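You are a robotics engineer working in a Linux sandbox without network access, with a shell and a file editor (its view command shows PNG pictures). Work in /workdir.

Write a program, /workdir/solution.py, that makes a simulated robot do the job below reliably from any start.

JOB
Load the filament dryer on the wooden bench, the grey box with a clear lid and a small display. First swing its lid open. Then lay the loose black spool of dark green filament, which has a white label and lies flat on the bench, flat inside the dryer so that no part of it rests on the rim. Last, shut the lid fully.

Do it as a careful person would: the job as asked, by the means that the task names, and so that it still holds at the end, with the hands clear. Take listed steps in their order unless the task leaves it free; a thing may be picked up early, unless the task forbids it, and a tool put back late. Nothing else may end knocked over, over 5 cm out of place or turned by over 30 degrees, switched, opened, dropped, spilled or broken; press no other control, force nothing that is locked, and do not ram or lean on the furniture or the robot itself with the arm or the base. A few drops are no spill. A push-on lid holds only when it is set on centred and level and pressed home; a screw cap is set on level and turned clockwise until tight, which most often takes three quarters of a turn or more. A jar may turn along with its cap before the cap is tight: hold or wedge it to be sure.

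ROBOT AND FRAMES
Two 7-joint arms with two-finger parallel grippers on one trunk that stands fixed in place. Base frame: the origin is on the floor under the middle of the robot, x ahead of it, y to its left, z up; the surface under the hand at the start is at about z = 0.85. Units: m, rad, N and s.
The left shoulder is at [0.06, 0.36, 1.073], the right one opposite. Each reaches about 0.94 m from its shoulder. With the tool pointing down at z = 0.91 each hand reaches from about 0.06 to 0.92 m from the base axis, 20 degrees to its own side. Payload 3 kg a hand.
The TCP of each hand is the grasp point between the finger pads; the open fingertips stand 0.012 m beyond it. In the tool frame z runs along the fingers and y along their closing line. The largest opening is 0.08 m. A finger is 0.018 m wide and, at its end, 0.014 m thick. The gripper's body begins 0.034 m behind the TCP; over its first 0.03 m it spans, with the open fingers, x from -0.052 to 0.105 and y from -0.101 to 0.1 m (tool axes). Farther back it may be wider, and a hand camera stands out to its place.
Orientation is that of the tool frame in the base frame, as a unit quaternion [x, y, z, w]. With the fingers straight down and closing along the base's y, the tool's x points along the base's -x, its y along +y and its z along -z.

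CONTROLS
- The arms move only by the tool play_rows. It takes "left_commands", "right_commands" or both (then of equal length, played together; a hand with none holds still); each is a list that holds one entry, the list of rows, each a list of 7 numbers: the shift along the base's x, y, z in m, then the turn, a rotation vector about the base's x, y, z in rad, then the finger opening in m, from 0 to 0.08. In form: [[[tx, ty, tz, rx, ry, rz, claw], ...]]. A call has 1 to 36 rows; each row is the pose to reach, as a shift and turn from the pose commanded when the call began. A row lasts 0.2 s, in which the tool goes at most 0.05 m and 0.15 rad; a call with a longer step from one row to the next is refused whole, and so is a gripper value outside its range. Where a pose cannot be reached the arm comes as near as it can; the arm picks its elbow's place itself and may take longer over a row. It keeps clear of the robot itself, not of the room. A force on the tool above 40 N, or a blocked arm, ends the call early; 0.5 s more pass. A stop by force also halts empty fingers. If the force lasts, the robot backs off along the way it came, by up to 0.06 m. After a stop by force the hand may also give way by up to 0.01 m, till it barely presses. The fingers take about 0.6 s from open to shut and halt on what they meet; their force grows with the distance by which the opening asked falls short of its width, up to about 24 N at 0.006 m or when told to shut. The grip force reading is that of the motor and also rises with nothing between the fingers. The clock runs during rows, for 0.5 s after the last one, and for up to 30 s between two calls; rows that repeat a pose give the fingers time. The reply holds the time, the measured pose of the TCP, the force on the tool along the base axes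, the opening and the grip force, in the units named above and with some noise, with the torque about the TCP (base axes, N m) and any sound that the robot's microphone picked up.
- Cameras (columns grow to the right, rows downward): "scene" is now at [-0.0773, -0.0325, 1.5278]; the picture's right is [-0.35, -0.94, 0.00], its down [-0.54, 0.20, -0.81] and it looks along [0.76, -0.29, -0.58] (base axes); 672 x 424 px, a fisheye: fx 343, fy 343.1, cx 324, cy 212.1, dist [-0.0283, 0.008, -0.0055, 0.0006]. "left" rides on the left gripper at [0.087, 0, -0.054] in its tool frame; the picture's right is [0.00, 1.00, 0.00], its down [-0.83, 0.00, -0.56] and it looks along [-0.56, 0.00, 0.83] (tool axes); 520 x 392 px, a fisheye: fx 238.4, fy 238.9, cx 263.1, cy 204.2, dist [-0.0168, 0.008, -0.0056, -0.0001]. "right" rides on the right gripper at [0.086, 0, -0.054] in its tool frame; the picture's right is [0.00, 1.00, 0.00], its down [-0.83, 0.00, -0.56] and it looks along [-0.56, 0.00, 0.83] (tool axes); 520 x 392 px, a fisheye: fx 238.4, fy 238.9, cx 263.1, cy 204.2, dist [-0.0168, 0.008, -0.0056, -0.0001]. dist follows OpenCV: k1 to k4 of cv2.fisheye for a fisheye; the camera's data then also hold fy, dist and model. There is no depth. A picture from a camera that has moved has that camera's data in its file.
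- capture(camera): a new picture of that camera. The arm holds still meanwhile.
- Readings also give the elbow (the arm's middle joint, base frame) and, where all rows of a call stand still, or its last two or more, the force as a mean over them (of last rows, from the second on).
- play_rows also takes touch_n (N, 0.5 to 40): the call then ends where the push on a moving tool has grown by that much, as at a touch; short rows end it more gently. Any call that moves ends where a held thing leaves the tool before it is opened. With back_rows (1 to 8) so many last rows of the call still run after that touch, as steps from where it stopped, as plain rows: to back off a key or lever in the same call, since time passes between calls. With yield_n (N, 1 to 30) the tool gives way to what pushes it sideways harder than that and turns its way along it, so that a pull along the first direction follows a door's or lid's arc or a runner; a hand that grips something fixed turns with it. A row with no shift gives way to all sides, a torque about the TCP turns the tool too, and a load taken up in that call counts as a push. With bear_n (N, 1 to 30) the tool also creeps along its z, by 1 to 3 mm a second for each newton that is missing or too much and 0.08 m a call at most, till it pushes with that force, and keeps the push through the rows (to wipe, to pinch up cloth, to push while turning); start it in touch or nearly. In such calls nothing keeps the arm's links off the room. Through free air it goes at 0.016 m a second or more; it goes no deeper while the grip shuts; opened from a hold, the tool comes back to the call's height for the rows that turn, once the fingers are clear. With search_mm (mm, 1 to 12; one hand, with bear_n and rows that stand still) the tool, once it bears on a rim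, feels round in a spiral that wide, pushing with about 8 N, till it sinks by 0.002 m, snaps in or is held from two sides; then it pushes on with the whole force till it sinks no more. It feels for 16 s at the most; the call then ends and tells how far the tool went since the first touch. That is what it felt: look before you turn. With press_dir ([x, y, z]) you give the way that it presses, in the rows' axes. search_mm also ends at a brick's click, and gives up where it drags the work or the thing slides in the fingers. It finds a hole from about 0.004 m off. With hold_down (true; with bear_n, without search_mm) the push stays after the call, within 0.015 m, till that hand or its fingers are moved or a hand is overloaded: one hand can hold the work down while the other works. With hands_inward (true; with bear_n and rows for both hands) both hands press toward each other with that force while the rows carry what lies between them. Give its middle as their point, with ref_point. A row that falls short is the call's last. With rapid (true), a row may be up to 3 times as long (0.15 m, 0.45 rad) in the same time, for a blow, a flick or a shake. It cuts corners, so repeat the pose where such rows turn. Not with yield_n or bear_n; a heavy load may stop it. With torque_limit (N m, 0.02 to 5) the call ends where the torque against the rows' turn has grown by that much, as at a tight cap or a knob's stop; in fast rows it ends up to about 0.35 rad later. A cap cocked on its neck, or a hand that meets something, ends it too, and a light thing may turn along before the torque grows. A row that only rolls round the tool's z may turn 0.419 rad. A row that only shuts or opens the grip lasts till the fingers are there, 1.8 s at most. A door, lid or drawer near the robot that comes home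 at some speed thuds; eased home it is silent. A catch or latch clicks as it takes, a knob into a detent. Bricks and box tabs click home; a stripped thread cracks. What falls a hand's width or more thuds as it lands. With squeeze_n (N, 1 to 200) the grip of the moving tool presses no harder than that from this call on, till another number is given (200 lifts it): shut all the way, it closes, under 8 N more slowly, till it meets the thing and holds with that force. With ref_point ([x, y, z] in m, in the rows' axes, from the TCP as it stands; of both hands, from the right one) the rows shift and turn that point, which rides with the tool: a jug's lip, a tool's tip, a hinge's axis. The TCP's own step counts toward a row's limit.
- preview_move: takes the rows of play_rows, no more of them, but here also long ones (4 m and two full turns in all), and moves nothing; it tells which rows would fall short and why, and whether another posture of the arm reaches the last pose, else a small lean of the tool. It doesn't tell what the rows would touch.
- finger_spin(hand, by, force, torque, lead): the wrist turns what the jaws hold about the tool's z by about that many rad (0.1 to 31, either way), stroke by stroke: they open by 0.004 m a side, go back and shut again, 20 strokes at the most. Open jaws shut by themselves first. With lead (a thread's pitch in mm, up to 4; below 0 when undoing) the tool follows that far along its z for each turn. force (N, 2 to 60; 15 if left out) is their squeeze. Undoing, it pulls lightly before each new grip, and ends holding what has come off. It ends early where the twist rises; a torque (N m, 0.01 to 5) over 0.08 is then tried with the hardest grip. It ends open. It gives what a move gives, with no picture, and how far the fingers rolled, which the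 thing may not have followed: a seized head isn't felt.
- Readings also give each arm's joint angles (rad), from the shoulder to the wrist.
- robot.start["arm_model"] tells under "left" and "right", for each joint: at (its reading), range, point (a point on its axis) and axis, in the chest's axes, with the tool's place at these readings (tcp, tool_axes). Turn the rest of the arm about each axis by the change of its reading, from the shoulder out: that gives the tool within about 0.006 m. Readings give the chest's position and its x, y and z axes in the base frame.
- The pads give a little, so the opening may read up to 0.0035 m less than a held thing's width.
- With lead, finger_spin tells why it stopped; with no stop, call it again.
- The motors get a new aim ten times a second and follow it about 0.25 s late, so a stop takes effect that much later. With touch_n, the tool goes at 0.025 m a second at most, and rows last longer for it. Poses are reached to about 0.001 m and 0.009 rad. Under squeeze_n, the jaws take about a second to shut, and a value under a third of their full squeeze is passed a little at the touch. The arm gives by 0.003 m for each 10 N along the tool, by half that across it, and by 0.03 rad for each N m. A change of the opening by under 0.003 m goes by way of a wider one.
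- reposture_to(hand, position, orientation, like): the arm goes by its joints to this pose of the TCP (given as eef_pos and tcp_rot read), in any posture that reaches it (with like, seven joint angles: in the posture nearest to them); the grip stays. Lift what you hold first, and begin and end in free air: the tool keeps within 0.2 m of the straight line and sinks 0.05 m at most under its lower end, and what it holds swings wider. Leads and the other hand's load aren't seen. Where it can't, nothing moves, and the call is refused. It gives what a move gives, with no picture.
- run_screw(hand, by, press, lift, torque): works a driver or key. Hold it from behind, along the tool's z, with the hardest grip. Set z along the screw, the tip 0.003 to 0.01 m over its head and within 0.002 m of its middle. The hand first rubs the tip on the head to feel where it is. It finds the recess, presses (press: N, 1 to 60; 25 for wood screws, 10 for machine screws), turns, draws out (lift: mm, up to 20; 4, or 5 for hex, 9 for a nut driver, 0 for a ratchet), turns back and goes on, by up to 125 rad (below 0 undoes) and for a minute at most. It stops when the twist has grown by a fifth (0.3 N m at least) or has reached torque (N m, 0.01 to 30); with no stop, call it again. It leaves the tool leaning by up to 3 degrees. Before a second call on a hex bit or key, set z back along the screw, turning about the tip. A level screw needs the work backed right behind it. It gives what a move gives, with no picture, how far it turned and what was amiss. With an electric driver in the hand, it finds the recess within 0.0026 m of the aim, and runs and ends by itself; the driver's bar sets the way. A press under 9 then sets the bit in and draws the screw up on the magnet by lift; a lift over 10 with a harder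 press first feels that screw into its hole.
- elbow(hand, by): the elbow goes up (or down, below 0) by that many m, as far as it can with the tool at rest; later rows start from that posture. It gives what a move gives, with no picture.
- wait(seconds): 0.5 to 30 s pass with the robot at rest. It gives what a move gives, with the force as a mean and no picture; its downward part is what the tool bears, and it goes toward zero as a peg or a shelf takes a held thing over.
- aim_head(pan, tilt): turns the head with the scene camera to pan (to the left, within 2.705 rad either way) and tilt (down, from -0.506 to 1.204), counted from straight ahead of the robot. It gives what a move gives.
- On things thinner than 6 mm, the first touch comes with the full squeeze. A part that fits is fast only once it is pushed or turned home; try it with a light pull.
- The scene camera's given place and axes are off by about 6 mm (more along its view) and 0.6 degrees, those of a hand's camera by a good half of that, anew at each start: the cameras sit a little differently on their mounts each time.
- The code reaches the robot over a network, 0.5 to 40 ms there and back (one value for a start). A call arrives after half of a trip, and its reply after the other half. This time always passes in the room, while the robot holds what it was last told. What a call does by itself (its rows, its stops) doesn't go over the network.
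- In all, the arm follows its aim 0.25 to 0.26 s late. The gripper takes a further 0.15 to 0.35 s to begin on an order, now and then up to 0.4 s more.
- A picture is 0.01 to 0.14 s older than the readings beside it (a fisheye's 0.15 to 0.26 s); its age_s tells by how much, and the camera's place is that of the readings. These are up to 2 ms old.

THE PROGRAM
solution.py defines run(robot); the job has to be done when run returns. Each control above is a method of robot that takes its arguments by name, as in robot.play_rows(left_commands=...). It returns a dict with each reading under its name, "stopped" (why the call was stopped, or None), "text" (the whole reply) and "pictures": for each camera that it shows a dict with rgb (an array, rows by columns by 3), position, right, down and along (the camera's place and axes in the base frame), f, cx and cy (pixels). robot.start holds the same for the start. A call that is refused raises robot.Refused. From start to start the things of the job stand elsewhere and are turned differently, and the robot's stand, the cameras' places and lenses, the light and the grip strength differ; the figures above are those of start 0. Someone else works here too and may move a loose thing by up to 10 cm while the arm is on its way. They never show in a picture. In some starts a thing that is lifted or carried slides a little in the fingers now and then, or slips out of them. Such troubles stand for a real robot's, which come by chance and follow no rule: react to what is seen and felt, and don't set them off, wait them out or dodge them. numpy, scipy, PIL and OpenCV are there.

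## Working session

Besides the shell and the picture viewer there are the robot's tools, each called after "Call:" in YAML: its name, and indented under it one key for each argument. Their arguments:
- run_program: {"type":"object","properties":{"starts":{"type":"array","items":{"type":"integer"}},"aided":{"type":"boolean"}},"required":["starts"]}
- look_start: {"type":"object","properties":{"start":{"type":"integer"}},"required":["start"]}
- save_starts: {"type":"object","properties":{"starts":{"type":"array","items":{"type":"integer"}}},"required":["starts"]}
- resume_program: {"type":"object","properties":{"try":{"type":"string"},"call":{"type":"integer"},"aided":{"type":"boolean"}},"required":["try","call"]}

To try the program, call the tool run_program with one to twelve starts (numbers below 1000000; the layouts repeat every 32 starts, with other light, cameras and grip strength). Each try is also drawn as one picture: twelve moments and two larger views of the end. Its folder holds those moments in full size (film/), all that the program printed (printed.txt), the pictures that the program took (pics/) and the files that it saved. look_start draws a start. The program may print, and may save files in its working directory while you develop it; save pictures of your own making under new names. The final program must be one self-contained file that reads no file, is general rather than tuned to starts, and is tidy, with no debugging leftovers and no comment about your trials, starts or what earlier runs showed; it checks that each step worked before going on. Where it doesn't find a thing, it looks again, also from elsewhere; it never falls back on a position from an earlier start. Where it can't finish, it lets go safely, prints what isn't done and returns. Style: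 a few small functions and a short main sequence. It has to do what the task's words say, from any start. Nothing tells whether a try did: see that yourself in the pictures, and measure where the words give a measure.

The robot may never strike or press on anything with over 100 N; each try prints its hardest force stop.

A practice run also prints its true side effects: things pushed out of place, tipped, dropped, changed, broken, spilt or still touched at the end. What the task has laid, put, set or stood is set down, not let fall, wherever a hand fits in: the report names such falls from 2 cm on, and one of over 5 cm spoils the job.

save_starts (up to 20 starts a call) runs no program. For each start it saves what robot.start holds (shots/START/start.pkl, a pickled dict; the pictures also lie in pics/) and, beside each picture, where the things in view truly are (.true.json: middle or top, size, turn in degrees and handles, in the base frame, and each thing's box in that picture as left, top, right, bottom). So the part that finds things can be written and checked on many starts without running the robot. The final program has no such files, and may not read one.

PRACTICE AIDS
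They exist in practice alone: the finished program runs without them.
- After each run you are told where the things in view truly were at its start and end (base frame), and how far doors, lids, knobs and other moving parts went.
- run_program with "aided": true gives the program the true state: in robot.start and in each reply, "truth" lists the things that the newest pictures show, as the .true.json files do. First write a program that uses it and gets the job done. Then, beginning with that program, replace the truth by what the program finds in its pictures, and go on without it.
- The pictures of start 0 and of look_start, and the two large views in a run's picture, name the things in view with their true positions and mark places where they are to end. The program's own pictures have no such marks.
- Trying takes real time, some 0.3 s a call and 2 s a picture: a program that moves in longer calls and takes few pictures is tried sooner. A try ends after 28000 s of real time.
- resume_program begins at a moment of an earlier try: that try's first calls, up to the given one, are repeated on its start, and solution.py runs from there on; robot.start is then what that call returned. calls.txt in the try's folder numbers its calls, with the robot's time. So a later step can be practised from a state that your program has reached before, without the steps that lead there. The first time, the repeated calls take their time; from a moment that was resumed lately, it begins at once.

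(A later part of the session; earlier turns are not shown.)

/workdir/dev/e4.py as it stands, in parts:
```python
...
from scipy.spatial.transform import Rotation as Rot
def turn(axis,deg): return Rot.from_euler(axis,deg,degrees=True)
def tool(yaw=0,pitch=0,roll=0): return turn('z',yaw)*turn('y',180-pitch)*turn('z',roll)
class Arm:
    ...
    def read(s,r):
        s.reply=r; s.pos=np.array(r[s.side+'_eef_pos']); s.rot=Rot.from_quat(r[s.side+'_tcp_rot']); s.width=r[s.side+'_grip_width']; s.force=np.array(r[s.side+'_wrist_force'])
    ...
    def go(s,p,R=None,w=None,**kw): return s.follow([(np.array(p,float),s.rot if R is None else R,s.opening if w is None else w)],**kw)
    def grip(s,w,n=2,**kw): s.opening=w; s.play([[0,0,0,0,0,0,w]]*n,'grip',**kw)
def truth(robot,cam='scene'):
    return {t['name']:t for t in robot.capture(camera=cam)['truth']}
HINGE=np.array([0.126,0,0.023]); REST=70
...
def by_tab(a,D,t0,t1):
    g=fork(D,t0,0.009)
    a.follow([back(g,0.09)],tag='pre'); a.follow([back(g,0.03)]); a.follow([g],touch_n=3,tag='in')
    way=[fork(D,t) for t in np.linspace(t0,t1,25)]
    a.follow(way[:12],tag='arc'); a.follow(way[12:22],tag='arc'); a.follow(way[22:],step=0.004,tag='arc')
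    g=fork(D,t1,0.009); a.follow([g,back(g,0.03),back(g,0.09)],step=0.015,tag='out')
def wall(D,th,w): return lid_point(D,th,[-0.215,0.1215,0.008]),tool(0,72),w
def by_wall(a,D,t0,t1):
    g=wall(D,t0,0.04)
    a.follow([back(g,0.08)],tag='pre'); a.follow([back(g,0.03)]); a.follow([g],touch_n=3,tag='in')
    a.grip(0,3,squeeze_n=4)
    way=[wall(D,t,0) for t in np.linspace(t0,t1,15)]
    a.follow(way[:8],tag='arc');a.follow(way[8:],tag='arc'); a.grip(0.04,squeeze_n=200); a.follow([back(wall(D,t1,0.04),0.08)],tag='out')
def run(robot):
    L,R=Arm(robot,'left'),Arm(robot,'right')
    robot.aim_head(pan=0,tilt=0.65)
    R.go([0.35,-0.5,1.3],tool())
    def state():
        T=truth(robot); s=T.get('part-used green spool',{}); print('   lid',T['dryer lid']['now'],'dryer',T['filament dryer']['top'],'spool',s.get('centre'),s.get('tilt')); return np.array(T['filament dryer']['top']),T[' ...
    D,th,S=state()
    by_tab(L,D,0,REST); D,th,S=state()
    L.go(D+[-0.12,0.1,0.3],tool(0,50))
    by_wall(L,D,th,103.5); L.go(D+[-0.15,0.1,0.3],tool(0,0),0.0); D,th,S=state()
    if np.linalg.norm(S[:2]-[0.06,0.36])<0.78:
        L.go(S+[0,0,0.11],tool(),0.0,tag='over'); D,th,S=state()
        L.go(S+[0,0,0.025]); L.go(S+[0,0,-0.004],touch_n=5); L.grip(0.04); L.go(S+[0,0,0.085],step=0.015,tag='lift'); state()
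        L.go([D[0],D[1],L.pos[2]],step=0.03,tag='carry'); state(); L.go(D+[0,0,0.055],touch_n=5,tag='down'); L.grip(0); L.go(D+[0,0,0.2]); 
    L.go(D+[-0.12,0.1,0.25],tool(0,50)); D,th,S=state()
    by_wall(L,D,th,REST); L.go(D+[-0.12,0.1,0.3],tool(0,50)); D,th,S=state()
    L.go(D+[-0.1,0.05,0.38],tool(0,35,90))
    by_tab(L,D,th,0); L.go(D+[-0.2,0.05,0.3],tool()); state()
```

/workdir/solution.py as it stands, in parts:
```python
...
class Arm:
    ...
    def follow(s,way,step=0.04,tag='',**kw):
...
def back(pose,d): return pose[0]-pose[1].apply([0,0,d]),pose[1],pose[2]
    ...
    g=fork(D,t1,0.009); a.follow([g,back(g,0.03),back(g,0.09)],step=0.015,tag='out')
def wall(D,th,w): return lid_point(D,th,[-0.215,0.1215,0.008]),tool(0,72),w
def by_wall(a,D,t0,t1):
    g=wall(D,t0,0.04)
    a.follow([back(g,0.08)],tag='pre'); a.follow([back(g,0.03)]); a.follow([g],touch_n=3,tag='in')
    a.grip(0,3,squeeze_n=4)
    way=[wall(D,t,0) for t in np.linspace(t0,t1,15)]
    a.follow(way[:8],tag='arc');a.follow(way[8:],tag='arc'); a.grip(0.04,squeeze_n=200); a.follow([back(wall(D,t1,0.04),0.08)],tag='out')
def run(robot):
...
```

```bash
cd /workdir; d=$(ls -d runs/* | tail -1); cut -c1-230 $d/printed.txt | sed 's/  */ /g' | head -48
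```

```text
 3.6 r p=[ 0.349 -0.5 1.3 ] F=[ 0.1 0.2 -0.3] w=0.08 el=[-0.09 -0.39 1.36] q=[ 0.1 -0.7 -0.3 2.1 -0.2 1.7 -0.2] 
 lid -0.0 dryer [0.67, 0.14, 0.89] spool [0.421, -0.135, 0.883] 0
 7.9 l pre p=[0.47 0.152 1.027] F=[ 0.6 0.4 -0.5] w=0.0551 el=[-0.02 0.26 1.37] q=[-0.4 -0.5 0.8 2.8 -1.2 -0.1 0.1] 
 9.7 l p=[0.512 0.151 0.985] F=[ 0. -0.3 0. ] w=0.0551 el=[0.03 0.14 1.31] q=[-1.1 -0.8 1.4 2.6 -1.1 -0.4 0.2] 
 11.5 l in p=[0.538 0.152 0.965] F=[-1.2 0.4 0.8] w=0.0551 el=[0.06 0.12 1.3 ] q=[-1.2 -0.8 1.5 2.6 -1. -0.5 0.1] 
 14.4 l arc p=[0.598 0.152 1.103] F=[-0.3 0.3 -1.5] w=0.0367 el=[0.08 0.32 1.4 ] q=[-0.3 -0.2 0.6 2.4 -0.6 0.2 -0.7] 
 17.0 l arc p=[0.71 0.152 1.178] F=[0.1 1.1 0.1] w=0.0255 el=[0.17 0.34 1.38] q=[-0.2 0.1 0.6 1.9 -0.5 0.6 -0.9] 
 20.0 l arc p=[0.75 0.152 1.189] F=[ 0.1 -1.2 0.6] w=0.0254 el=[0.21 0.34 1.36] q=[-0.2 0.2 0.6 1.7 -0.5 0.7 -1. ] 
 22.1 l out p=[0.691 0.152 1.258] F=[ 0.1 0.4 -0.6] w=0.0254 el=[0.14 0.33 1.39] q=[-0.2 0. 0.6 1.8 -0.3 0.8 -1.1] 
Traceback (most recent call last):
 File "solution.py", line 58, in run
 by_tab(L,D,0,REST); D,th,S=state()
 ~~~~~^^
 File "solution.py", line 56, in state
 T=truth(robot); s=T.get('part-used green spool',{}); print(' lid',T['dryer lid']['now'],'dryer',T['filament dryer']['top'],'spool',s.get('centre'),s.get('tilt')); return np.array(T['filament dryer']['top']),T['dryer lid']['n
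 ~~~~~~~~~~~~~~~~~~~^^^^^^^
KeyError: 'top'
```

```bash
cd /workdir; python3 - <<'E'
s=open('dev/e4.py').read()
s=s.replace("['truth']}","['truth'] if t['name']!='filament dryer' or 'top' in t}")
s=s.replace("def turn(","LOG=open('log.txt','w')\ndef print(*a): LOG.write(' '.join(map(str,a))+'\\n'); LOG.flush()\ndef turn(",1)
open('dev/e4.py','w').write(s)
E
cp dev/e4.py solution.py
```

```text
(no output)
```

Call:
run_program:
  starts: [0,1]
  aided: true

```text
start 0: the program ran to its end; ended at 109 s after 56 calls; force stops 0; side effects: none; picture: runs/007_start0/film.png
truly, at the start (base frame, m): dryer lid middle [0.665, 0.14, 0.952], turned to -0.0 degrees (shut 0.0, open 105.0); part-used green spool middle [0.421, -0.135, 0.883], turned 75.0 degrees; filament dryer top [0.67, 0.14, 0.89], turned -90.0 degrees; lid middle [0.52, 0.43, 0.918], turned -90.0 degrees
truly, at the end (base frame, m): dryer lid middle [0.665, 0.14, 0.952], turned to -0.0 degrees (shut 0.0, open 105.0); part-used green spool middle [0.668, 0.139, 0.923], turned 76.0 degrees; filament dryer top [0.67, 0.14, 0.89], turned -90.0 degrees; heat dial middle [0.507, 0.115, 0.896], turned to 0.0 degrees (shut -60.0, open 60.0); start key middle [0.512, 0.05, 0.891], slid to -0.0 (shut 0.0, open 0.003); filament dryer middle [0.642, 0.14, 0.881], turned -90.0 degrees; lid middle [0.52, 0.43, 0.918], turned -90.0 degrees; bead dish middle [0.625, 0.325, 0.871], turned -90.0 degrees; gift tin middle [0.52, 0.43, 0.88], turned -90.0 degrees; beaker of drying beads middle [0.69, 0.43, 0.898], turned -90.0 degrees
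truly, parts that move: dryer lid turns from 0 (shut) to 105 (open) degrees: -0 at the start, -0 to 105 on the way, -0 at the end; heat dial turns from -60 (shut) to 60 (open) degrees: -0 at the start, -0 to -0 on the way, 0 at the end; start key slides from 0 (shut) to 3 (open) mm: -0 at the start, -0 to -0 on the way, -0 at the end; bench scale tare button slides from 0 (shut) to 2 (open) mm: -0 at the start, -0 to -0 on the way, -0 at the end

start 1: the program ran to its end; ended at 119 s after 56 calls; force stops 0; side effects: none; picture: runs/007_start1/film.png
truly, at the start (base frame, m): dryer lid middle [0.765, 0.09, 0.952], turned to -0.0 degrees (shut 0.0, open 105.0); part-used green spool middle [0.573, -0.195, 0.883], turned -44.0 degrees; filament dryer top [0.77, 0.09, 0.89], turned -90.0 degrees
truly, at the end (base frame, m): dryer lid middle [0.766, 0.091, 0.952], turned to -0.0 degrees (shut 0.0, open 105.0); part-used green spool middle [0.773, 0.088, 0.923], turned -44.0 degrees; filament dryer top [0.77, 0.091, 0.89], turned -90.0 degrees; heat dial middle [0.607, 0.065, 0.896], turned to 0.0 degrees (shut -60.0, open 60.0); start key middle [0.613, 0.0, 0.891], slid to -0.0 (shut 0.0, open 0.003); filament dryer middle [0.742, 0.09, 0.881], turned -90.0 degrees; lid middle [0.62, 0.38, 0.918], turned -90.0 degrees; bead dish middle [0.725, 0.275, 0.871], turned -90.0 degrees; gift tin middle [0.62, 0.38, 0.88], turned -90.0 degrees; beaker of drying beads middle [0.79, 0.38, 0.898], turned -90.0 degrees
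truly, parts that move: dryer lid turns from 0 (shut) to 105 (open) degrees: -0 at the start, -0 to 105 on the way, -0 at the end; heat dial turns from -60 (shut) to 60 (open) degrees: -0 at the start, -0 to -0 on the way, 0 at the end; start key slides from 0 (shut) to 3 (open) mm: -0 at the start, -0 to -0 on the way, -0 at the end; bench scale tare button slides from 0 (shut) to 2 (open) mm: -0 at the start, -0 to -0 on the way, -0 at the end
```

```bash
cd /workdir; for d in $(ls -d runs/* | tail -2); do echo $d; cut -c1-230 $d/log.txt | sed 's/  */ /g' | tail -n +10; done
```

```text
runs/007_start0
 lid 70.2 dryer [0.67, 0.14, 0.89] spool [0.421, -0.135, 0.883] 0
 24.5 l p=[0.549 0.24 1.19 ] F=[0.4 0.2 0.2] w=0.027 el=[-0.04 0.28 1.38] q=[-0.3 -0.6 0.6 2.6 0.3 0.2 0. ] 
 27.3 l pre p=[0.655 0.262 1.141] F=[0.1 0.1 0. ] w=0.0397 el=[0.08 0.07 1.22] q=[-1.3 -1.1 1.4 2.3 2.4 0.5 -1.3] 
 28.3 l p=[0.703 0.263 1.128] F=[-0.1 0.7 0.6] w=0.0397 el=[0.13 0.07 1.2 ] q=[-1.5 -1.2 1.5 2.1 2.4 0.5 -1.3] 
 30.0 l in p=[0.73 0.26 1.119] F=[-0.6 0.2 -0.3] w=0.0397 el=[0.15 0.07 1.19] q=[-1.6 -1.2 1.6 2. 2.4 0.5 -1.3] 
 34.2 l grip p=[0.73 0.26 1.119] F=[-0.7 0.5 -0.3] w=0.0043 el=[0.15 0.07 1.19] q=[-1.6 -1.2 1.6 2. 2.4 0.5 -1.3] 
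 36.3 l arc p=[0.792 0.26 1.128] F=[-0.1 -2. 3.7] w=0.0043 el=[0.2 0.09 1.19] q=[-1.8 -1.2 1.6 1.8 2.3 0.5 -1.2] 
 38.3 l arc p=[0.854 0.26 1.12 ] F=[ 0.5 -6.4 1.3] w=0.0043 el=[0.26 0.12 1.16] q=[-2. -1.3 1.7 1.6 2.3 0.4 -1.1] 
 40.2 l grip p=[0.854 0.26 1.12 ] F=[ 0. 0. -0.5] w=0.0398 el=[0.26 0.12 1.16] q=[-2. -1.3 1.7 1.6 2.3 0.4 -1.1] 
 41.3 l out p=[0.778 0.263 1.147] F=[-0.8 -0.2 -0.1] w=0.0398 el=[0.19 0.09 1.19] q=[-1.7 -1.2 1.6 1.9 2.3 0.5 -1.2] 
 44.8 l p=[0.52 0.24 1.189] F=[-0.4 0.9 -0.2] w=0.0003 el=[0.06 0.13 1.3 ] q=[-1.3 -0.9 1.1 2. 0.7 1.7 -0.4] 
 lid 105.0 dryer [0.67, 0.14, 0.89] spool [0.421, -0.135, 0.883] 0
 48.3 l over p=[ 0.42 -0.134 1.025] F=[-0.1 -0.1 -0.5] w=0.0003 el=[-0.01 0.07 1.2 ] q=[-1. -1.2 1.5 1.8 1.2 1.6 0.3] 
 lid 105.0 dryer [0.67, 0.14, 0.89] spool [0.421, -0.135, 0.883] 0
 49.5 l p=[ 0.421 -0.135 0.94 ] F=[-0.8 0.3 0.1] w=0.0003 el=[-0.02 0.06 1.17] q=[-1.1 -1.2 1.6 1.9 1.3 1.4 0.2] 
 51.1 l p=[ 0.422 -0.134 0.912] F=[0.6 0. 0.3] w=0.0003 el=[-0.02 0.05 1.16] q=[-1.1 -1.3 1.7 1.9 1.3 1.4 0.2] 
 56.9 l grip p=[ 0.422 -0.135 0.912] F=[ 1. -0.5 -0.7] w=0.0239 el=[-0.02 0.06 1.16] q=[-1.1 -1.3 1.7 1.9 1.3 1.4 0.2] 
 58.6 l lift p=[ 0.42 -0.136 1. ] F=[ 0.7 -0.5 -7.8] w=0.0239 el=[-0.01 0.07 1.2 ] q=[-1. -1.2 1.5 1.8 1.2 1.5 0.3] 
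 lid 105.0 dryer [0.67, 0.14, 0.89] spool [0.418, -0.136, 0.971] 0
 61.8 l carry p=[0.672 0.142 1. ] F=[-0.1 -0.3 -8.1] w=0.0241 el=[0.19 0.09 1.2 ] q=[-1.8 -1.1 1.6 1.7 1.1 1.5 -0.3] 
 lid 105.0 dryer [0.67, 0.14, 0.89] spool [0.671, 0.142, 0.971] 0
 65.0 l down p=[0.669 0.14 0.952] F=[ 0.3 -0.5 -0.3] w=0.0241 el=[0.19 0.09 1.19] q=[-1.8 -1.2 1.7 1.7 1.2 1.4 -0.3] stopped in row 2 (left hand): the force on the tool changed 
 66.8 l grip p=[0.669 0.139 0.951] F=[-0.7 0. 0. ] w=0.0001 el=[0.19 0.09 1.19] q=[-1.7 -1.2 1.7 1.7 1.2 1.4 -0.3] 
 68.9 l p=[0.67 0.14 1.089] F=[-0.9 0. 0.2] w=0.0001 el=[0.19 0.11 1.24] q=[-1.8 -1. 1.5 1.6 1. 1.6 -0.2] 
 71.0 l p=[0.549 0.238 1.14 ] F=[ 0.9 -0.2 0.4] w=0.0001 el=[-0.03 0.07 1.19] q=[-1. -1.3 1.2 2.5 1.6 0.8 -0.7] 
 lid 105.0 dryer [0.67, 0.14, 0.89] spool [0.668, 0.139, 0.923] 0
 72.8 l pre p=[0.784 0.264 1.145] F=[-0.2 0.2 1. ] w=0.0398 el=[0.2 0.07 1.15] q=[-1.8 -1.3 1.5 1.9 2.3 0.6 -1. ] 
 73.7 l p=[0.831 0.261 1.128] F=[-1.1 -0.2 0.2] w=0.0398 el=[0.24 0.09 1.13] q=[-1.9 -1.4 1.6 1.7 2.3 0.5 -1. ] 
 75.4 l in p=[0.861 0.262 1.119] F=[-0.2 -0.9 -0.1] w=0.0398 el=[0.27 0.11 1.12] q=[-2. -1.4 1.6 1.6 2.3 0.5 -1. ] 
 79.7 l grip p=[0.861 0.26 1.118] F=[ 0.6 -4.1 0.1] w=0.004 el=[0.27 0.11 1.12] q=[-2. -1.4 1.6 1.6 2.3 0.5 -1. ] 
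 81.8 l arc p=[0.793 0.26 1.127] F=[ 0.3 -4.4 0.5] w=0.004 el=[0.2 0.07 1.13] q=[-1.8 -1.4 1.5 1.8 2.4 0.6 -1.1] 
 83.7 l arc p=[0.731 0.26 1.118] F=[ 0.5 -5.4 -1.8] w=0.004 el=[0.15 0.05 1.14] q=[-1.6 -1.4 1.5 2.1 2.4 0.6 -1.1] 
 85.5 l grip p=[0.731 0.26 1.118] F=[-0.1 -0.5 -0.6] w=0.0399 el=[0.15 0.05 1.14] q=[-1.6 -1.4 1.5 2.1 2.4 0.6 -1.1] 
 86.8 l out p=[0.652 0.265 1.142] F=[-0.1 -0.3 0.5] w=0.0399 el=[0.08 0.05 1.16] q=[-1.4 -1.3 1.4 2.3 2.3 0.6 -1.2] 
 88.1 l p=[0.55 0.24 1.191] F=[0.4 0. 0.1] w=0.0399 el=[-0.03 0.08 1.21] q=[-1. -1.2 1.1 2.5 1.4 0.8 -0.6] 
 lid 69.5 dryer [0.67, 0.14, 0.89] spool [0.668, 0.139, 0.923] 0
 91.5 l p=[0.57 0.19 1.271] F=[ 0. 0.1 -0.2] w=0.0399 el=[0.01 0.12 1.29] q=[-1.1 -1. 1. 2.1 0.9 1.1 -1.9] 
 92.8 l pre p=[0.687 0.151 1.256] F=[-0.3 -0.7 0.4] w=0.026 el=[0.11 0.13 1.3 ] q=[-1.4 -0.8 1.3 1.7 0.9 1. -1.8] 
 93.7 l p=[0.723 0.153 1.209] F=[-0.5 -0.7 0. ] w=0.026 el=[0.15 0.13 1.28] q=[-1.6 -0.8 1.5 1.7 1. 0.9 -1.8] 
 95.5 l in p=[0.741 0.152 1.181] F=[-1.2 0.1 0.1] w=0.026 el=[0.16 0.12 1.27] q=[-1.6 -0.9 1.6 1.7 1. 0.9 -1.8] 
 98.4 l arc p=[0.616 0.152 1.124] F=[-0.3 0.1 -1.3] w=0.0345 el=[0.03 0.11 1.28] q=[-1.1 -0.9 1.4 2.2 1.2 0.6 -1.9] 
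100.9 l arc p=[0.549 0.151 1.01 ] F=[-1.1 -0.4 -0.2] w=0.0504 el=[-0.01 0.1 1.26] q=[-1. -0.9 1.6 2.5 1.7 0.3 -2.2] 
103.7 l arc p=[0.543 0.152 0.974] F=[-1.5 -1.2 -1.1] w=0.0558 el=[-0.01 0.08 1.24] q=[-1. -1. 1.7 2.5 1.9 0.3 -2.4] 
105.6 l out p=[0.47 0.152 1.027] F=[-0.2 -0.1 -0.6] w=0.0552 el=[-0.09 0.15 1.27] q=[-0.6 -0.9 1.4 2.7 1.5 0.2 -2. ] 
109.1 l p=[0.47 0.191 1.189] F=[0. 0.8 0.1] w=0.0552 el=[0.01 0.12 1.29] q=[-1.1 -1. 1. 2.1 0.8 1.7 -0.3] 
 lid -0.0 dryer [0.67, 0.14, 0.89] spool [0.668, 0.139, 0.923] 0
runs/007_start1
 lid 70.6 dryer [0.77, 0.09, 0.89] spool [0.573, -0.195, 0.883] 0
 24.7 l p=[0.648 0.19 1.189] F=[-0.2 -0.4 -1. ] w=0.0257 el=[0.08 0.33 1.4 ] q=[-0.2 -0.2 0.4 2.3 -0.6 0.2 0.8] 
 27.1 l pre p=[0.755 0.21 1.145] F=[-0.8 -0.3 0.1] w=0.0398 el=[0.21 0.41 1.36] q=[-0.8 0.3 1. 1.9 -2.2 0.4 2.1] 
 28.0 l p=[0.805 0.213 1.128] F=[-0.1 -1. -0.2] w=0.0398 el=[0.27 0.44 1.31] q=[-0.7 0.6 1. 1.7 -2.3 0.5 1.9] 
 30.5 l in p=[0.833 0.213 1.119] F=[-0.7 0.6 -0.2] w=0.0398 el=[0.29 0.44 1.29] q=[-0.6 0.7 1. 1.6 -2.3 0.5 1.8] 
 36.4 l grip p=[0.832 0.21 1.119] F=[ 0.4 -2.5 -0.8] w=0.0039 el=[0.29 0.44 1.29] q=[-0.6 0.7 1. 1.6 -2.3 0.5 1.8] 
 38.5 l arc p=[0.889 0.21 1.129] F=[ 0.2 -7.2 2.3] w=0.004 el=[0.33 0.43 1.25] q=[-0.5 0.8 0.9 1.4 -2.1 0.4 1.6] 
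 40.4 l arc p=[0.956 0.21 1.12 ] F=[ 0.7 -5.1 1.3] w=0.0039 el=[0.37 0.39 1.17] q=[-0.3 1.1 0.9 0.9 -2. 0.4 1.3] 
 42.4 l grip p=[0.956 0.21 1.12 ] F=[-1.1 0.7 1. ] w=0.0402 el=[0.37 0.39 1.17] q=[-0.3 1.1 0.9 0.9 -2. 0.4 1.3] 
 44.3 l out p=[0.877 0.217 1.142] F=[-0.1 0.6 -0.3] w=0.0402 el=[0.31 0.43 1.27] q=[-0.5 0.8 0.9 1.4 -2.1 0.4 1.7] 
 47.7 l p=[0.622 0.19 1.191] F=[ 0.2 -0.3 -0.2] w=0.0002 el=[0.21 0.44 1.35] q=[-1. 0.5 1.6 1.6 -0.5 1.5 0.6] 
 lid 105.0 dryer [0.77, 0.09, 0.89] spool [0.573, -0.195, 0.883] 0
 50.6 l over p=[ 0.573 -0.195 1.028] F=[ 0.7 -0.1 0.1] w=0.0002 el=[0.31 0.2 1.22] q=[ 0.3 1. 1. 1. -0.8 1.5 1.1] 
 lid 105.0 dryer [0.77, 0.09, 0.89] spool [0.573, -0.195, 0.883] 0
 52.6 l p=[ 0.573 -0.196 0.941] F=[ 0.3 -0.3 0.7] w=0.0002 el=[0.33 0.21 1.19] q=[ 0.3 1.1 1. 1.1 -0.8 1.3 1.2] 
 54.2 l p=[ 0.571 -0.196 0.911] F=[-0.1 0.3 0.3] w=0.0002 el=[0.33 0.22 1.18] q=[ 0.3 1.1 0.9 1.2 -0.8 1.3 1.2] 
 60.0 l grip p=[ 0.571 -0.196 0.912] F=[-0.6 -0.7 0. ] w=0.0252 el=[0.33 0.22 1.18] q=[ 0.3 1.1 0.9 1.2 -0.8 1.3 1.2] 
 61.7 l lift p=[ 0.573 -0.195 0.998] F=[-0.7 0.5 -7.9] w=0.0253 el=[0.32 0.21 1.21] q=[ 0.3 1. 1. 1.1 -0.8 1.4 1.1] 
 lid 105.0 dryer [0.77, 0.09, 0.89] spool [0.575, -0.195, 0.969] 0
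 64.7 l carry p=[0.77 0.089 0.999] F=[ 0.8 0.4 -7.7] w=0.0253 el=[0.36 0.34 1.2 ] q=[-0.1 1. 1. 1.1 -0.8 1.4 0.7] 
 lid 105.0 dryer [0.77, 0.09, 0.89] spool [0.773, 0.089, 0.97] 0
 67.7 l down p=[0.77 0.09 0.952] F=[-0.4 0. -0.4] w=0.0253 el=[0.36 0.34 1.19] q=[-0.2 1. 0.9 1.1 -0.8 1.3 0.7] stopped in row 2 (left hand): the force on the tool changed 
 69.4 l grip p=[0.77 0.089 0.951] F=[-0.4 -0.2 -0.7] w=0.0 el=[0.36 0.34 1.19] q=[-0.2 1. 0.9 1.1 -0.8 1.3 0.7] 
 70.8 l p=[0.772 0.09 1.09 ] F=[ 0. 0.2 -0.1] w=0.0 el=[0.35 0.3 1.21] q=[-0. 1. 0.9 0.8 -0.7 1.6 0.6] 
 73.8 l p=[0.649 0.19 1.14 ] F=[-0.2 -0.1 0.1] w=0.0 el=[0.13 0.41 1.39] q=[-1.7 0.2 2. 2.2 -1.3 0.4 1.3] 
 lid 105.0 dryer [0.77, 0.09, 0.89] spool [0.772, 0.087, 0.923] 0
 75.7 l pre p=[0.886 0.212 1.145] F=[-0.3 0.1 0.5] w=0.0398 el=[0.3 0.24 1.27] q=[-2.5 -0.8 2.3 1.5 -0.6 -0.2 1.1] 
 77.4 l p=[0.929 0.213 1.127] F=[ 0.3 -0.8 0.7] w=0.0398 el=[0.33 0.27 1.23] q=[-2.7 -0.9 2.5 1.2 -0.6 -0.2 1. ] 
 79.2 l in p=[0.959 0.212 1.118] F=[-0.1 -0.2 0.6] w=0.0398 el=[0.36 0.29 1.19] q=[-2.8 -1. 2.7 1. -0.6 -0.1 0.9] 
 84.6 l grip p=[0.959 0.211 1.118] F=[ 1.3 -3.1 1.9] w=0.004 el=[0.36 0.29 1.19] q=[-2.8 -1. 2.7 1. -0.6 -0.1 0.9] 
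 86.7 l arc p=[0.896 0.211 1.127] F=[ 0.7 -2.1 -1.1] w=0.004 el=[0.31 0.24 1.25] q=[-2.5 -0.8 2.3 1.5 -0.5 -0.3 1.1] 
 88.6 l arc p=[0.83 0.211 1.118] F=[ 1.7 -6.2 -3.2] w=0.004 el=[0.26 0.2 1.27] q=[-2.2 -0.8 2.1 1.8 -0.4 -0.4 1. ] 
 91.2 l grip p=[0.83 0.211 1.118] F=[-0.3 -0.4 0.3] w=0.04 el=[0.26 0.2 1.27] q=[-2.2 -0.8 2.1 1.8 -0.4 -0.4 1. ] 
 92.2 l out p=[0.753 0.214 1.143] F=[0.2 0. 0.2] w=0.04 el=[0.19 0.18 1.31] q=[-1.8 -0.7 1.8 2.1 -0.4 -0.5 1. ] 
 93.8 l p=[0.65 0.189 1.189] F=[-0.3 -1.2 0.5] w=0.04 el=[0.08 0.3 1.39] q=[-0.6 -0.2 0.9 2.3 -0.3 0.2 0.6] 
 lid 70.5 dryer [0.77, 0.091, 0.89] spool [0.773, 0.088, 0.923] 0
 97.2 l p=[0.67 0.141 1.27 ] F=[-0.9 0.4 0.2] w=0.04 el=[0.12 0.33 1.39] q=[-0.2 -0. 0.6 1.8 -0.3 0.8 -1.1] 
 99.4 l pre p=[0.794 0.103 1.258] F=[ 0.4 1.4 -0.3] w=0.0259 el=[0.27 0.32 1.32] q=[-0. 0.5 0.6 1.2 -0.6 1. -1. ] 
101.1 l p=[0.827 0.103 1.209] F=[0.8 0.8 0. ] w=0.0259 el=[0.29 0.32 1.29] q=[ 0. 0.6 0.5 1.2 -0.6 0.9 -1. ] 
102.8 l in p=[0.844 0.104 1.183] F=[-0.3 0.2 0.4] w=0.0259 el=[0.31 0.31 1.28] q=[ 0. 0.7 0.5 1.1 -0.6 0.9 -1. ] 
106.2 l arc p=[0.72 0.103 1.125] F=[-0.2 -0.2 0.1] w=0.0342 el=[0.21 0.33 1.36] q=[-0.1 0.2 0.5 1.9 -0.8 0.5 -0.6] 
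110.0 l arc p=[0.65 0.102 1.011] F=[-1.4 -0.3 -0.6] w=0.0504 el=[0.2 0.33 1.36] q=[ 0. 0.2 0.4 2.1 -1.5 0.3 0.1] 
113.4 l arc p=[0.643 0.104 0.973] F=[0.1 1. 0.2] w=0.0559 el=[0.22 0.33 1.36] q=[ 0. 0.3 0.4 2.1 -1.7 0.3 0.4] 
115.3 l out p=[0.567 0.103 1.026] F=[ 0.1 -0.1 -0.3] w=0.0559 el=[0.13 0.32 1.39] q=[ 0.1 -0. 0.4 2.4 -1.5 0.3 0.3] 
118.9 l p=[0.57 0.142 1.19 ] F=[-0.6 -0.8 -0.3] w=0.0559 el=[0.13 0.33 1.39] q=[ 0.1 -0. 0.3 1.8 0. 1.4 0.4] 
 lid -0.0 dryer [0.77, 0.091, 0.89] spool [0.773, 0.088, 0.923] 0
```

```bash
cd /workdir; python3 - <<'E'
s=open('dev/e4.py').read()
base=s[:s.index('def run(robot)')]
base=base.replace("a.grip(0,3,squeeze_n=4)","a.grip(0,3,squeeze_n=4); a.grip(0,3,yield_n=1.5); dy=np.array([0,a.pos[1]-g[0][1],0])")
base=base.replace("way=[wall(D,t,0) for t","way=[wall(D+dy,t,0) for t")
open('dev/base.py','w').write(base)
open('dev/e5.py','w').write(base+'''
def run(robot):
    L,R=Arm(robot,'left'),Arm(robot,'right')
    robot.aim_head(pan=0,tilt=0.65)
    R.go([0.35,-0.5,1.3],tool())
    def state():
        robot.wait(seconds=3)
        T=truth(robot); print('   lid',T['dryer lid']['now'],'dryer',T['filament dryer']['top']); return np.array(T['filament dryer']['top']),T['dryer lid']['now']
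    D,th=state()
    by_tab(L,D,0,REST); D,th=state()
    L.go(D+[-0.12,0.1,0.3],tool(0,50))
    for t in (76,79,82,85,70,66,64,62):
        by_wall(L,D,th,t); print('   asked',t); D,th=state()
''')
E
cp dev/e5.py solution.py
```

```text
(no output)
```

Call:
run_program:
  starts: [3]
  aided: true

```text
start 3: the program ran to its end; ended at 185 s after 102 calls; force stops 1, the hardest at 47 N; side effects: none; picture: runs/008_start3/film.png
truly, at the start (base frame, m): dryer lid middle [0.715, 0.09, 0.952], turned to -0.0 degrees (shut 0.0, open 105.0); part-used green spool middle [0.519, -0.155, 0.883], turned 6.0 degrees; filament dryer top [0.72, 0.09, 0.89], turned -90.0 degrees
truly, at the end (base frame, m): dryer lid middle [0.699, 0.106, 0.952], turned to -0.0 degrees (shut 0.0, open 105.0); part-used green spool middle [0.519, -0.155, 0.883], turned 6.0 degrees; filament dryer top [0.704, 0.107, 0.89], turned -82.0 degrees; bead dish middle [0.674, 0.276, 0.871], turned -91.0 degrees; lid middle [0.57, 0.38, 0.918], turned -90.0 degrees; filament dryer middle [0.676, 0.103, 0.881], turned -82.0 degrees; beaker of drying beads middle [0.74, 0.38, 0.898], turned -90.0 degrees; heat dial middle [0.546, 0.06, 0.896], turned to 0.0 degrees (shut -60.0, open 60.0); gift tin middle [0.57, 0.38, 0.88], turned -90.0 degrees; start key middle [0.559, -0.003, 0.891], slid to -0.0 (shut 0.0, open 0.003); bench scale middle [0.63, 0.54, 0.859], turned -90.0 degrees
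truly, parts that move: dryer lid turns from 0 (shut) to 105 (open) degrees: -0 at the start, -0 to 105 on the way, -0 at the end; heat dial turns from -60 (shut) to 60 (open) degrees: -0 at the start, -0 to -0 on the way, 0 at the end; start key slides from 0 (shut) to 3 (open) mm: -0 at the start, -0 to -0 on the way, -0 at the end
```

```bash
cd /workdir; for d in $(ls -d runs/* | tail -1); do echo $d; grep -E "lid|asked|\['" $d/log.txt | cut -c1-250; sed -n 11,32p $d/log.txt | sed 's/  */ /g;s/el=.*//'; done
```

```text
runs/008_start3
   lid -0.0 dryer [0.72, 0.09, 0.89]
   lid 70.4 dryer [0.72, 0.09, 0.89]
   asked 76
   lid 76.4 dryer [0.72, 0.09, 0.89]
   asked 79
   lid 78.8 dryer [0.72, 0.09, 0.89]
   asked 82
   lid 81.9 dryer [0.72, 0.09, 0.89]
   asked 85
   lid 105.0 dryer [0.72, 0.09, 0.89]
   asked 70
   lid 69.8 dryer [0.721, 0.091, 0.89]
   asked 66
   lid 65.9 dryer [0.721, 0.091, 0.89]
   asked 64
   lid 59.8 dryer [0.704, 0.107, 0.89]
169.4 l pre      p=[0.656 0.228 1.129] F=[0.5 0.9 0.9] w=0.0401 el=[0.12 0.19 1.34] q=[-1.4 -0.5  1.6  2.5 -0.1 -0.6  0.6]  ['left hand out of reach, approached as far as the arm can: row 1 (row 1: joint 6 at its end (1 is at the shoulder); short by 
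170.3 l          p=[0.669 0.228 1.134] F=[ 0.1 -0.5  0.3] w=0.0403 el=[0.13 0.2  1.35] q=[-1.5 -0.5  1.6  2.4 -0.1 -0.6  0.6] stopped in row 2 (left hand): the force on the tool passed i ['left hand out of reach, approached as far as the arm can: row
171.1 l in       p=[0.668 0.229 1.134] F=[-0.3 -0.2  1.2] w=0.0403 el=[0.14 0.2  1.35] q=[-1.5 -0.5  1.6  2.4 -0.1 -0.6  0.6]  ['left hand out of reach, approached as far as the arm can: row 1 (row 1: joint 6 at its end (1 is at the shoulder); short 
177.3 l grip     p=[0.668 0.229 1.134] F=[-0.2  0.2  0.6] w=0.0003 el=[0.14 0.2  1.35] q=[-1.5 -0.5  1.6  2.4 -0.1 -0.6  0.6]  ['left hand out of reach, approached as far as the arm can: row 1 (row 1: joint 6 at its end (1 is at the shoulder); short 
178.1 l arc      p=[0.668 0.229 1.134] F=[-1.   0.3  0. ] w=0.0003 el=[0.14 0.2  1.35] q=[-1.5 -0.5  1.6  2.4 -0.1 -0.6  0.6]  ['left hand out of reach, approached as far as the arm can: row 1 (row 1: joint 6 at its end (1 is at the shoulder); short 
178.8 l arc      p=[0.677 0.228 1.131] F=[ 1.1 -0.5 -1. ] w=0.0003 el=[0.14 0.19 1.34] q=[-1.6 -0.5  1.7  2.4 -0.1 -0.6  0.6]  ['left hand out of reach, approached as far as the arm can: row 1 (row 1: joint 6 at its end (1 is at the shoulder); short 
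   asked 62
   lid -0.0 dryer [0.704, 0.107, 0.89]
 32.3 l p=[0.6 0.19 1.191] F=[-0.5 -0.1 -0.3] w=0.0265 
 33.7 l pre p=[0.705 0.211 1.143] F=[-0.7 0.6 -0.8] w=0.0406 
 34.6 l p=[0.754 0.212 1.127] F=[-0.8 0.2 0.6] w=0.0406 
 36.3 l in p=[0.781 0.211 1.118] F=[-0.1 -0.3 -0.1] w=0.0406 
 40.5 l grip p=[0.78 0.21 1.118] F=[-0.5 -2.7 0.1] w=0.0039 
 41.7 l grip p=[0.78 0.21 1.118] F=[ 0.2 -0.9 0. ] w=0.0039 
 43.8 l arc p=[0.791 0.21 1.121] F=[-0.2 0. 0.9] w=0.0039 
 45.8 l arc p=[0.803 0.21 1.124] F=[ 0.1 -0.8 -0.6] w=0.0039 
 47.1 l grip p=[0.803 0.21 1.124] F=[ 0.3 -0.8 0.6] w=0.04 
 48.2 l out p=[0.724 0.212 1.148] F=[ 0.3 0.1 -0.3] w=0.04 
 asked 76
 lid 76.4 dryer [0.72, 0.09, 0.89]
 52.5 l pre p=[0.728 0.211 1.149] F=[-0.8 -0.1 -0.1] w=0.04 
 53.5 l p=[0.774 0.212 1.132] F=[-1.3 0.3 -0.3] w=0.04 
 55.2 l in p=[0.804 0.211 1.124] F=[ 0.4 -0.3 -0.1] w=0.04 
 60.0 l grip p=[0.804 0.21 1.124] F=[ 0.2 -3.7 -0.3] w=0.0037 
 61.1 l grip p=[0.804 0.21 1.124] F=[-0.2 -2.5 -0.5] w=0.0037 
 63.3 l arc p=[0.808 0.21 1.125] F=[ 0.1 -2. 1.1] w=0.0038 
 65.2 l arc p=[0.813 0.21 1.126] F=[-0.5 -2.9 0.2] w=0.0037 
 66.7 l grip p=[0.813 0.211 1.126] F=[ 0.2 -0.2 -0.7] w=0.04 
 67.9 l out p=[0.738 0.212 1.15 ] F=[ 0. -0.3 -0.6] w=0.04 
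 asked 79
```

```bash
cd /workdir; d=runs/008_start3; grep -n "asked 66" $d/log.txt; sed -n '/asked 66/,/asked 62/p' $d/log.txt | sed 's/  */ /g' | cut -c1-175 | head -16
```

```text
76:   asked 66
 asked 66
 lid 65.9 dryer [0.721, 0.091, 0.89]
150.4 l pre p=[0.689 0.213 1.137] F=[0.5 0.1 0.2] w=0.0402 el=[0.14 0.18 1.34] q=[-1.6 -0.6 1.7 2.4 -0.1 -0.5 0.7] 
151.4 l p=[0.737 0.212 1.121] F=[-0.3 -0.8 0.3] w=0.0402 el=[0.19 0.18 1.31] q=[-1.8 -0.6 1.9 2.2 -0.2 -0.5 0.7] 
153.2 l in p=[0.768 0.213 1.112] F=[-0.1 0.9 1.1] w=0.0402 el=[0.22 0.18 1.3 ] q=[-2. -0.7 2. 2.1 -0.2 -0.5 0.8] 
157.4 l grip p=[0.767 0.211 1.112] F=[ 0.3 -3.9 0.5] w=0.0041 el=[0.21 0.18 1.3 ] q=[-2. -0.7 2. 2.1 -0.2 -0.5 0.8] 
158.5 l grip p=[0.767 0.211 1.112] F=[ 0.3 -3.7 -0.3] w=0.0041 el=[0.21 0.18 1.3 ] q=[-2. -0.7 2. 2.1 -0.2 -0.5 0.8] 
160.7 l arc p=[0.764 0.211 1.111] F=[ 1.1 -0.5 0.1] w=0.0041 el=[0.21 0.18 1.3 ] q=[-1.9 -0.7 2. 2.1 -0.2 -0.5 0.8] 
162.6 l arc p=[0.76 0.211 1.11 ] F=[ 1.5 -2.8 0. ] w=0.0042 el=[0.21 0.18 1.3 ] q=[-1.9 -0.7 2. 2.1 -0.2 -0.5 0.8] 
164.0 l grip p=[0.76 0.212 1.11 ] F=[-0.2 0.5 -0.9] w=0.0401 el=[0.21 0.18 1.3 ] q=[-1.9 -0.7 2. 2.1 -0.2 -0.5 0.8] 
165.1 l out p=[0.683 0.213 1.134] F=[-1.1 0.9 0.9] w=0.0401 el=[0.14 0.18 1.34] q=[-1.6 -0.6 1.7 2.4 -0.1 -0.5 0.7] 
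 asked 64
 lid 59.8 dryer [0.704, 0.107, 0.89]
169.4 l pre p=[0.656 0.228 1.129] F=[0.5 0.9 0.9] w=0.0401 el=[0.12 0.19 1.34] q=[-1.4 -0.5 1.6 2.5 -0.1 -0.6 0.6] ['left hand out of reach, approached as far as the arm can: 
170.3 l p=[0.669 0.228 1.134] F=[ 0.1 -0.5 0.3] w=0.0403 el=[0.13 0.2 1.35] q=[-1.5 -0.5 1.6 2.4 -0.1 -0.6 0.6] stopped in row 2 (left hand): the force on the tool passed i ['
171.1 l in p=[0.668 0.229 1.134] F=[-0.3 -0.2 1.2] w=0.0403 el=[0.14 0.2 1.35] q=[-1.5 -0.5 1.6 2.4 -0.1 -0.6 0.6] ['left hand out of reach, approached as far as the arm can: 
```

```bash
cd /workdir; d=runs/008_start3; awk '$2>156 && $2<171' $d/calls.txt; cat dev/base.py > solution.py; cat >> solution.py <<'E'
def run(robot):
    L=Arm(robot,'left'); L.opening=0.04
    def state():
        T=truth(robot); print('   lid',T['dryer lid']['now'],'dryer',T['filament dryer']['top'],T['filament dryer']['yaw'])
    state()
    p=L.pos.copy(); z=L.rot.apply([0,0,1])
    for k in range(1,9): L.go(p-z*0.01*k); state()
    robot.wait(seconds=3); state()
E
```

```text
84 157.4 s play_rows
85 158.5 s play_rows
86 160.7 s play_rows
87 162.6 s play_rows
88 164.0 s play_rows
89 165.1 s play_rows
90 168.6 s wait
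91 168.6 s capture
92 169.4 s play_rows
93 170.3 s play_rows
```

Call:
resume_program:
  try: "runs/008_start3"
  call: 88
  aided: true

```text
start 3: the program ran to its end; ended at 174 s after 19 calls; force stops 0; side effects: none; picture: runs/009_start3/film.png
truly, at the start (base frame, m): dryer lid middle [0.715, 0.09, 0.952], turned to -0.0 degrees (shut 0.0, open 105.0); part-used green spool middle [0.519, -0.155, 0.883], turned 6.0 degrees; filament dryer top [0.72, 0.09, 0.89], turned -90.0 degrees
truly, at the end (base frame, m): dryer lid middle [0.714, 0.093, 0.952], turned to -0.0 degrees (shut 0.0, open 105.0); part-used green spool middle [0.519, -0.155, 0.883], turned 6.0 degrees; filament dryer top [0.719, 0.093, 0.89], turned -89.0 degrees; bead dish middle [0.675, 0.275, 0.871], turned -90.0 degrees; filament dryer middle [0.691, 0.093, 0.881], turned -89.0 degrees; lid middle [0.57, 0.38, 0.918], turned -90.0 degrees; beaker of drying beads middle [0.74, 0.38, 0.898], turned -90.0 degrees; heat dial middle [0.556, 0.065, 0.896], turned to 0.0 degrees (shut -60.0, open 60.0); gift tin middle [0.57, 0.38, 0.88], turned -90.0 degrees; start key middle [0.563, 0.0, 0.891], slid to -0.0 (shut 0.0, open 0.003); bench scale middle [0.63, 0.54, 0.859], turned -90.0 degrees
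truly, parts that move: dryer lid turns from 0 (shut) to 105 (open) degrees: -0 at the start, -0 to 105 on the way, -0 at the end; heat dial turns from -60 (shut) to 60 (open) degrees: -0 at the start, -0 to -0 on the way, 0 at the end; start key slides from 0 (shut) to 3 (open) mm: -0 at the start, -0 to -0 on the way, -0 at the end
```

```bash
cd /workdir; d=$(ls -d runs/* | tail -1); echo $d; sed 's/  */ /g;s/el=.*//' $d/log.txt
```

```text
runs/009_start3
 lid 62.7 dryer [0.721, 0.091, 0.89] -90.0
164.8 l p=[0.75 0.212 1.113] F=[ 0.9 1. -1. ] w=0.0403 
 lid 62.6 dryer [0.721, 0.091, 0.89] -90.0
165.5 l p=[0.74 0.212 1.116] F=[ 0.1 0.2 -1.2] w=0.04 
 lid 62.4 dryer [0.721, 0.091, 0.89] -90.0
166.3 l p=[0.731 0.212 1.119] F=[ 1.8 -0.9 -5.4] w=0.04 
 lid 62.2 dryer [0.72, 0.091, 0.89] -90.0
167.1 l p=[0.721 0.211 1.123] F=[-0.5 0.2 -1.9] w=0.0398 
 lid 62.6 dryer [0.719, 0.093, 0.89] -89.0
167.9 l p=[0.711 0.213 1.126] F=[-0.7 -1. -0.9] w=0.0398 
 lid 61.8 dryer [0.719, 0.093, 0.89] -89.0
168.6 l p=[0.703 0.212 1.129] F=[ 0.6 -0.1 -0.1] w=0.0398 
 lid 59.0 dryer [0.719, 0.093, 0.89] -89.0
169.4 l p=[0.692 0.212 1.134] F=[-1.1 -0.4 1.1] w=0.0401 
 lid 45.9 dryer [0.719, 0.093, 0.89] -89.0
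170.2 l p=[0.684 0.212 1.134] F=[ 0.1 0.5 -0.8] w=0.0401 
 lid -0.0 dryer [0.719, 0.093, 0.89] -89.0
 lid -0.0 dryer [0.719, 0.093, 0.89] -89.0
```

```bash
cd /workdir; python3 - <<'E'
s=open('dev/base.py').read()
s=s.replace("REST=70","REST=72").replace("[-0.215,0.1215,0.008]),tool(0,72)","[-0.208,0.1205,0.003]),tool(0,63)")
s=s.replace("a.follow([back(g,0.08)],tag='pre'); a.follow([back(g,0.03)]); a.follow([g],touch_n=3,tag='in')\n    a.grip(0,3","a.follow([back(g,0.07)],tag='pre'); a.follow([back(g,0.03)]); a.follow([g],touch_n=3,tag='in')\n    a.grip(0,3").replace("t1,0.04),0.08)","t1,0.04),0.07)")
open('dev/base.py','w').write(s)
open('dev/e6.py','w').write(s+'''
def run(robot):
    L,R=Arm(robot,'left'),Arm(robot,'right'); K={}
    robot.aim_head(pan=0,tilt=0.65)
    R.go([0.35,-0.5,1.3],tool())
    def shot(cam,name):
        robot.wait(seconds=0.5); r=robot.capture(camera=cam)
        K.update({t['name']:t for t in r['truth'] if t['name']!='filament dryer' or 'top' in t})
        pickle.dump((r['pictures'][cam],dict(K),r['left_eef_pos'],r['left_tcp_rot']),open(name+'.pkl','wb'))
        s=K['part-used green spool']
        print('   ',name,'lid',K['dryer lid']['now'],'dryer',K['filament dryer']['top'],'spool',s['centre'],s['tilt'])
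        return np.array(K['filament dryer']['top']),K['dryer lid']['now'],np.array(s['centre'])+[0,0,0.033]
    def survey(D,name,three=False):
        L.go(D+[-0.17,0,0.28],tool(0,10),0.08,tag='look'); L.read(robot.elbow(hand='left',by=0.3)); out=shot('left',name+'0')
        if three:
            L.go(D+[-0.14,-0.05,0.27],tool(0,30,-90),tag='look'); shot('left',name+'2')
            L.follow([(D+[-0.15,0,0.28],tool(0,20),0.08),(D+[-0.14,0.05,0.27],tool(0,30,90),0.08)],tag='look'); out=shot('left',name+'1')
        return out
    def pick(A,S,name):
        for k in range(3):
            A.go(S+[0,0,0.11],tool(),0.0,tag='over'); _,_,S2=shot(A.side,name+str(k)); d=np.linalg.norm(S2-S); S=S2
            if d<0.01: break
        A.go(S+[0,0,0.025]); A.go(S+[0,0,-0.004],touch_n=5,tag='in'); A.grip(0.04); return S
    D,th,S=shot('scene','scene0')
    D,th,S=survey(D,'shut',True)
    by_tab(L,D,0,REST); D,th,S=survey(D,'rest')
    by_wall(L,D,th,103.5); D,th,S=survey(D,'open',True); D,th,S=shot('scene','scene1')
    L.go(D+[-0.17,0,0.28],tool(0,10))
    if np.linalg.norm(S[:2]-[0.06,0.36])>0.76:
        L.go([0.4,0.35,1.25],tool()); R.go([0.45,-0.25,1.15])
        S=pick(R,S,'rspool'); R.go(S+[0,0,0.015],tag='lift'); T=np.array([D[0]-0.27,D[1]-0.25,S[2]])
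        R.go(T+[0,0,0.015],step=0.02,tag='carry'); R.go(T+[0,0,-0.012],touch_n=5,tag='down'); R.grip(0); R.go(T+[0,0,0.15]); R.go([0.35,-0.5,1.3]); D,th,S=shot('scene','scene2')
    S=pick(L,S,'spool'); L.go(S+[0,0,0.08],step=0.015,tag='lift'); shot('left','held')
    L.go([D[0],D[1],L.pos[2]],step=0.03,tag='carry'); shot('left','heldover'); L.go(D+[0,0,0.055],touch_n=5,tag='down'); L.grip(0); L.go(D+[0,0,0.176]); shot('left','laid')
    D,th,S=survey(D,'loaded')
    by_wall(L,D,th,REST); D,th,S=survey(D,'restb')
    L.go(D+[-0.1,0.05,0.38],tool(0,35,90))
    by_tab(L,D,th,0); survey(D,'end')
''')
E
cp dev/e6.py solution.py
cat > dev/logs.sh <<'E'
#!/bin/bash
# summary of the last N runs
for d in $(ls -dt runs/*/ | head -$1 | sort -V); do echo "== $d"; grep -E "$2" $d/log.txt | sed 's/  */ /g' | cut -c1-${3:-200}; done
E
chmod +x dev/logs.sh
```

```text
(no output)
```

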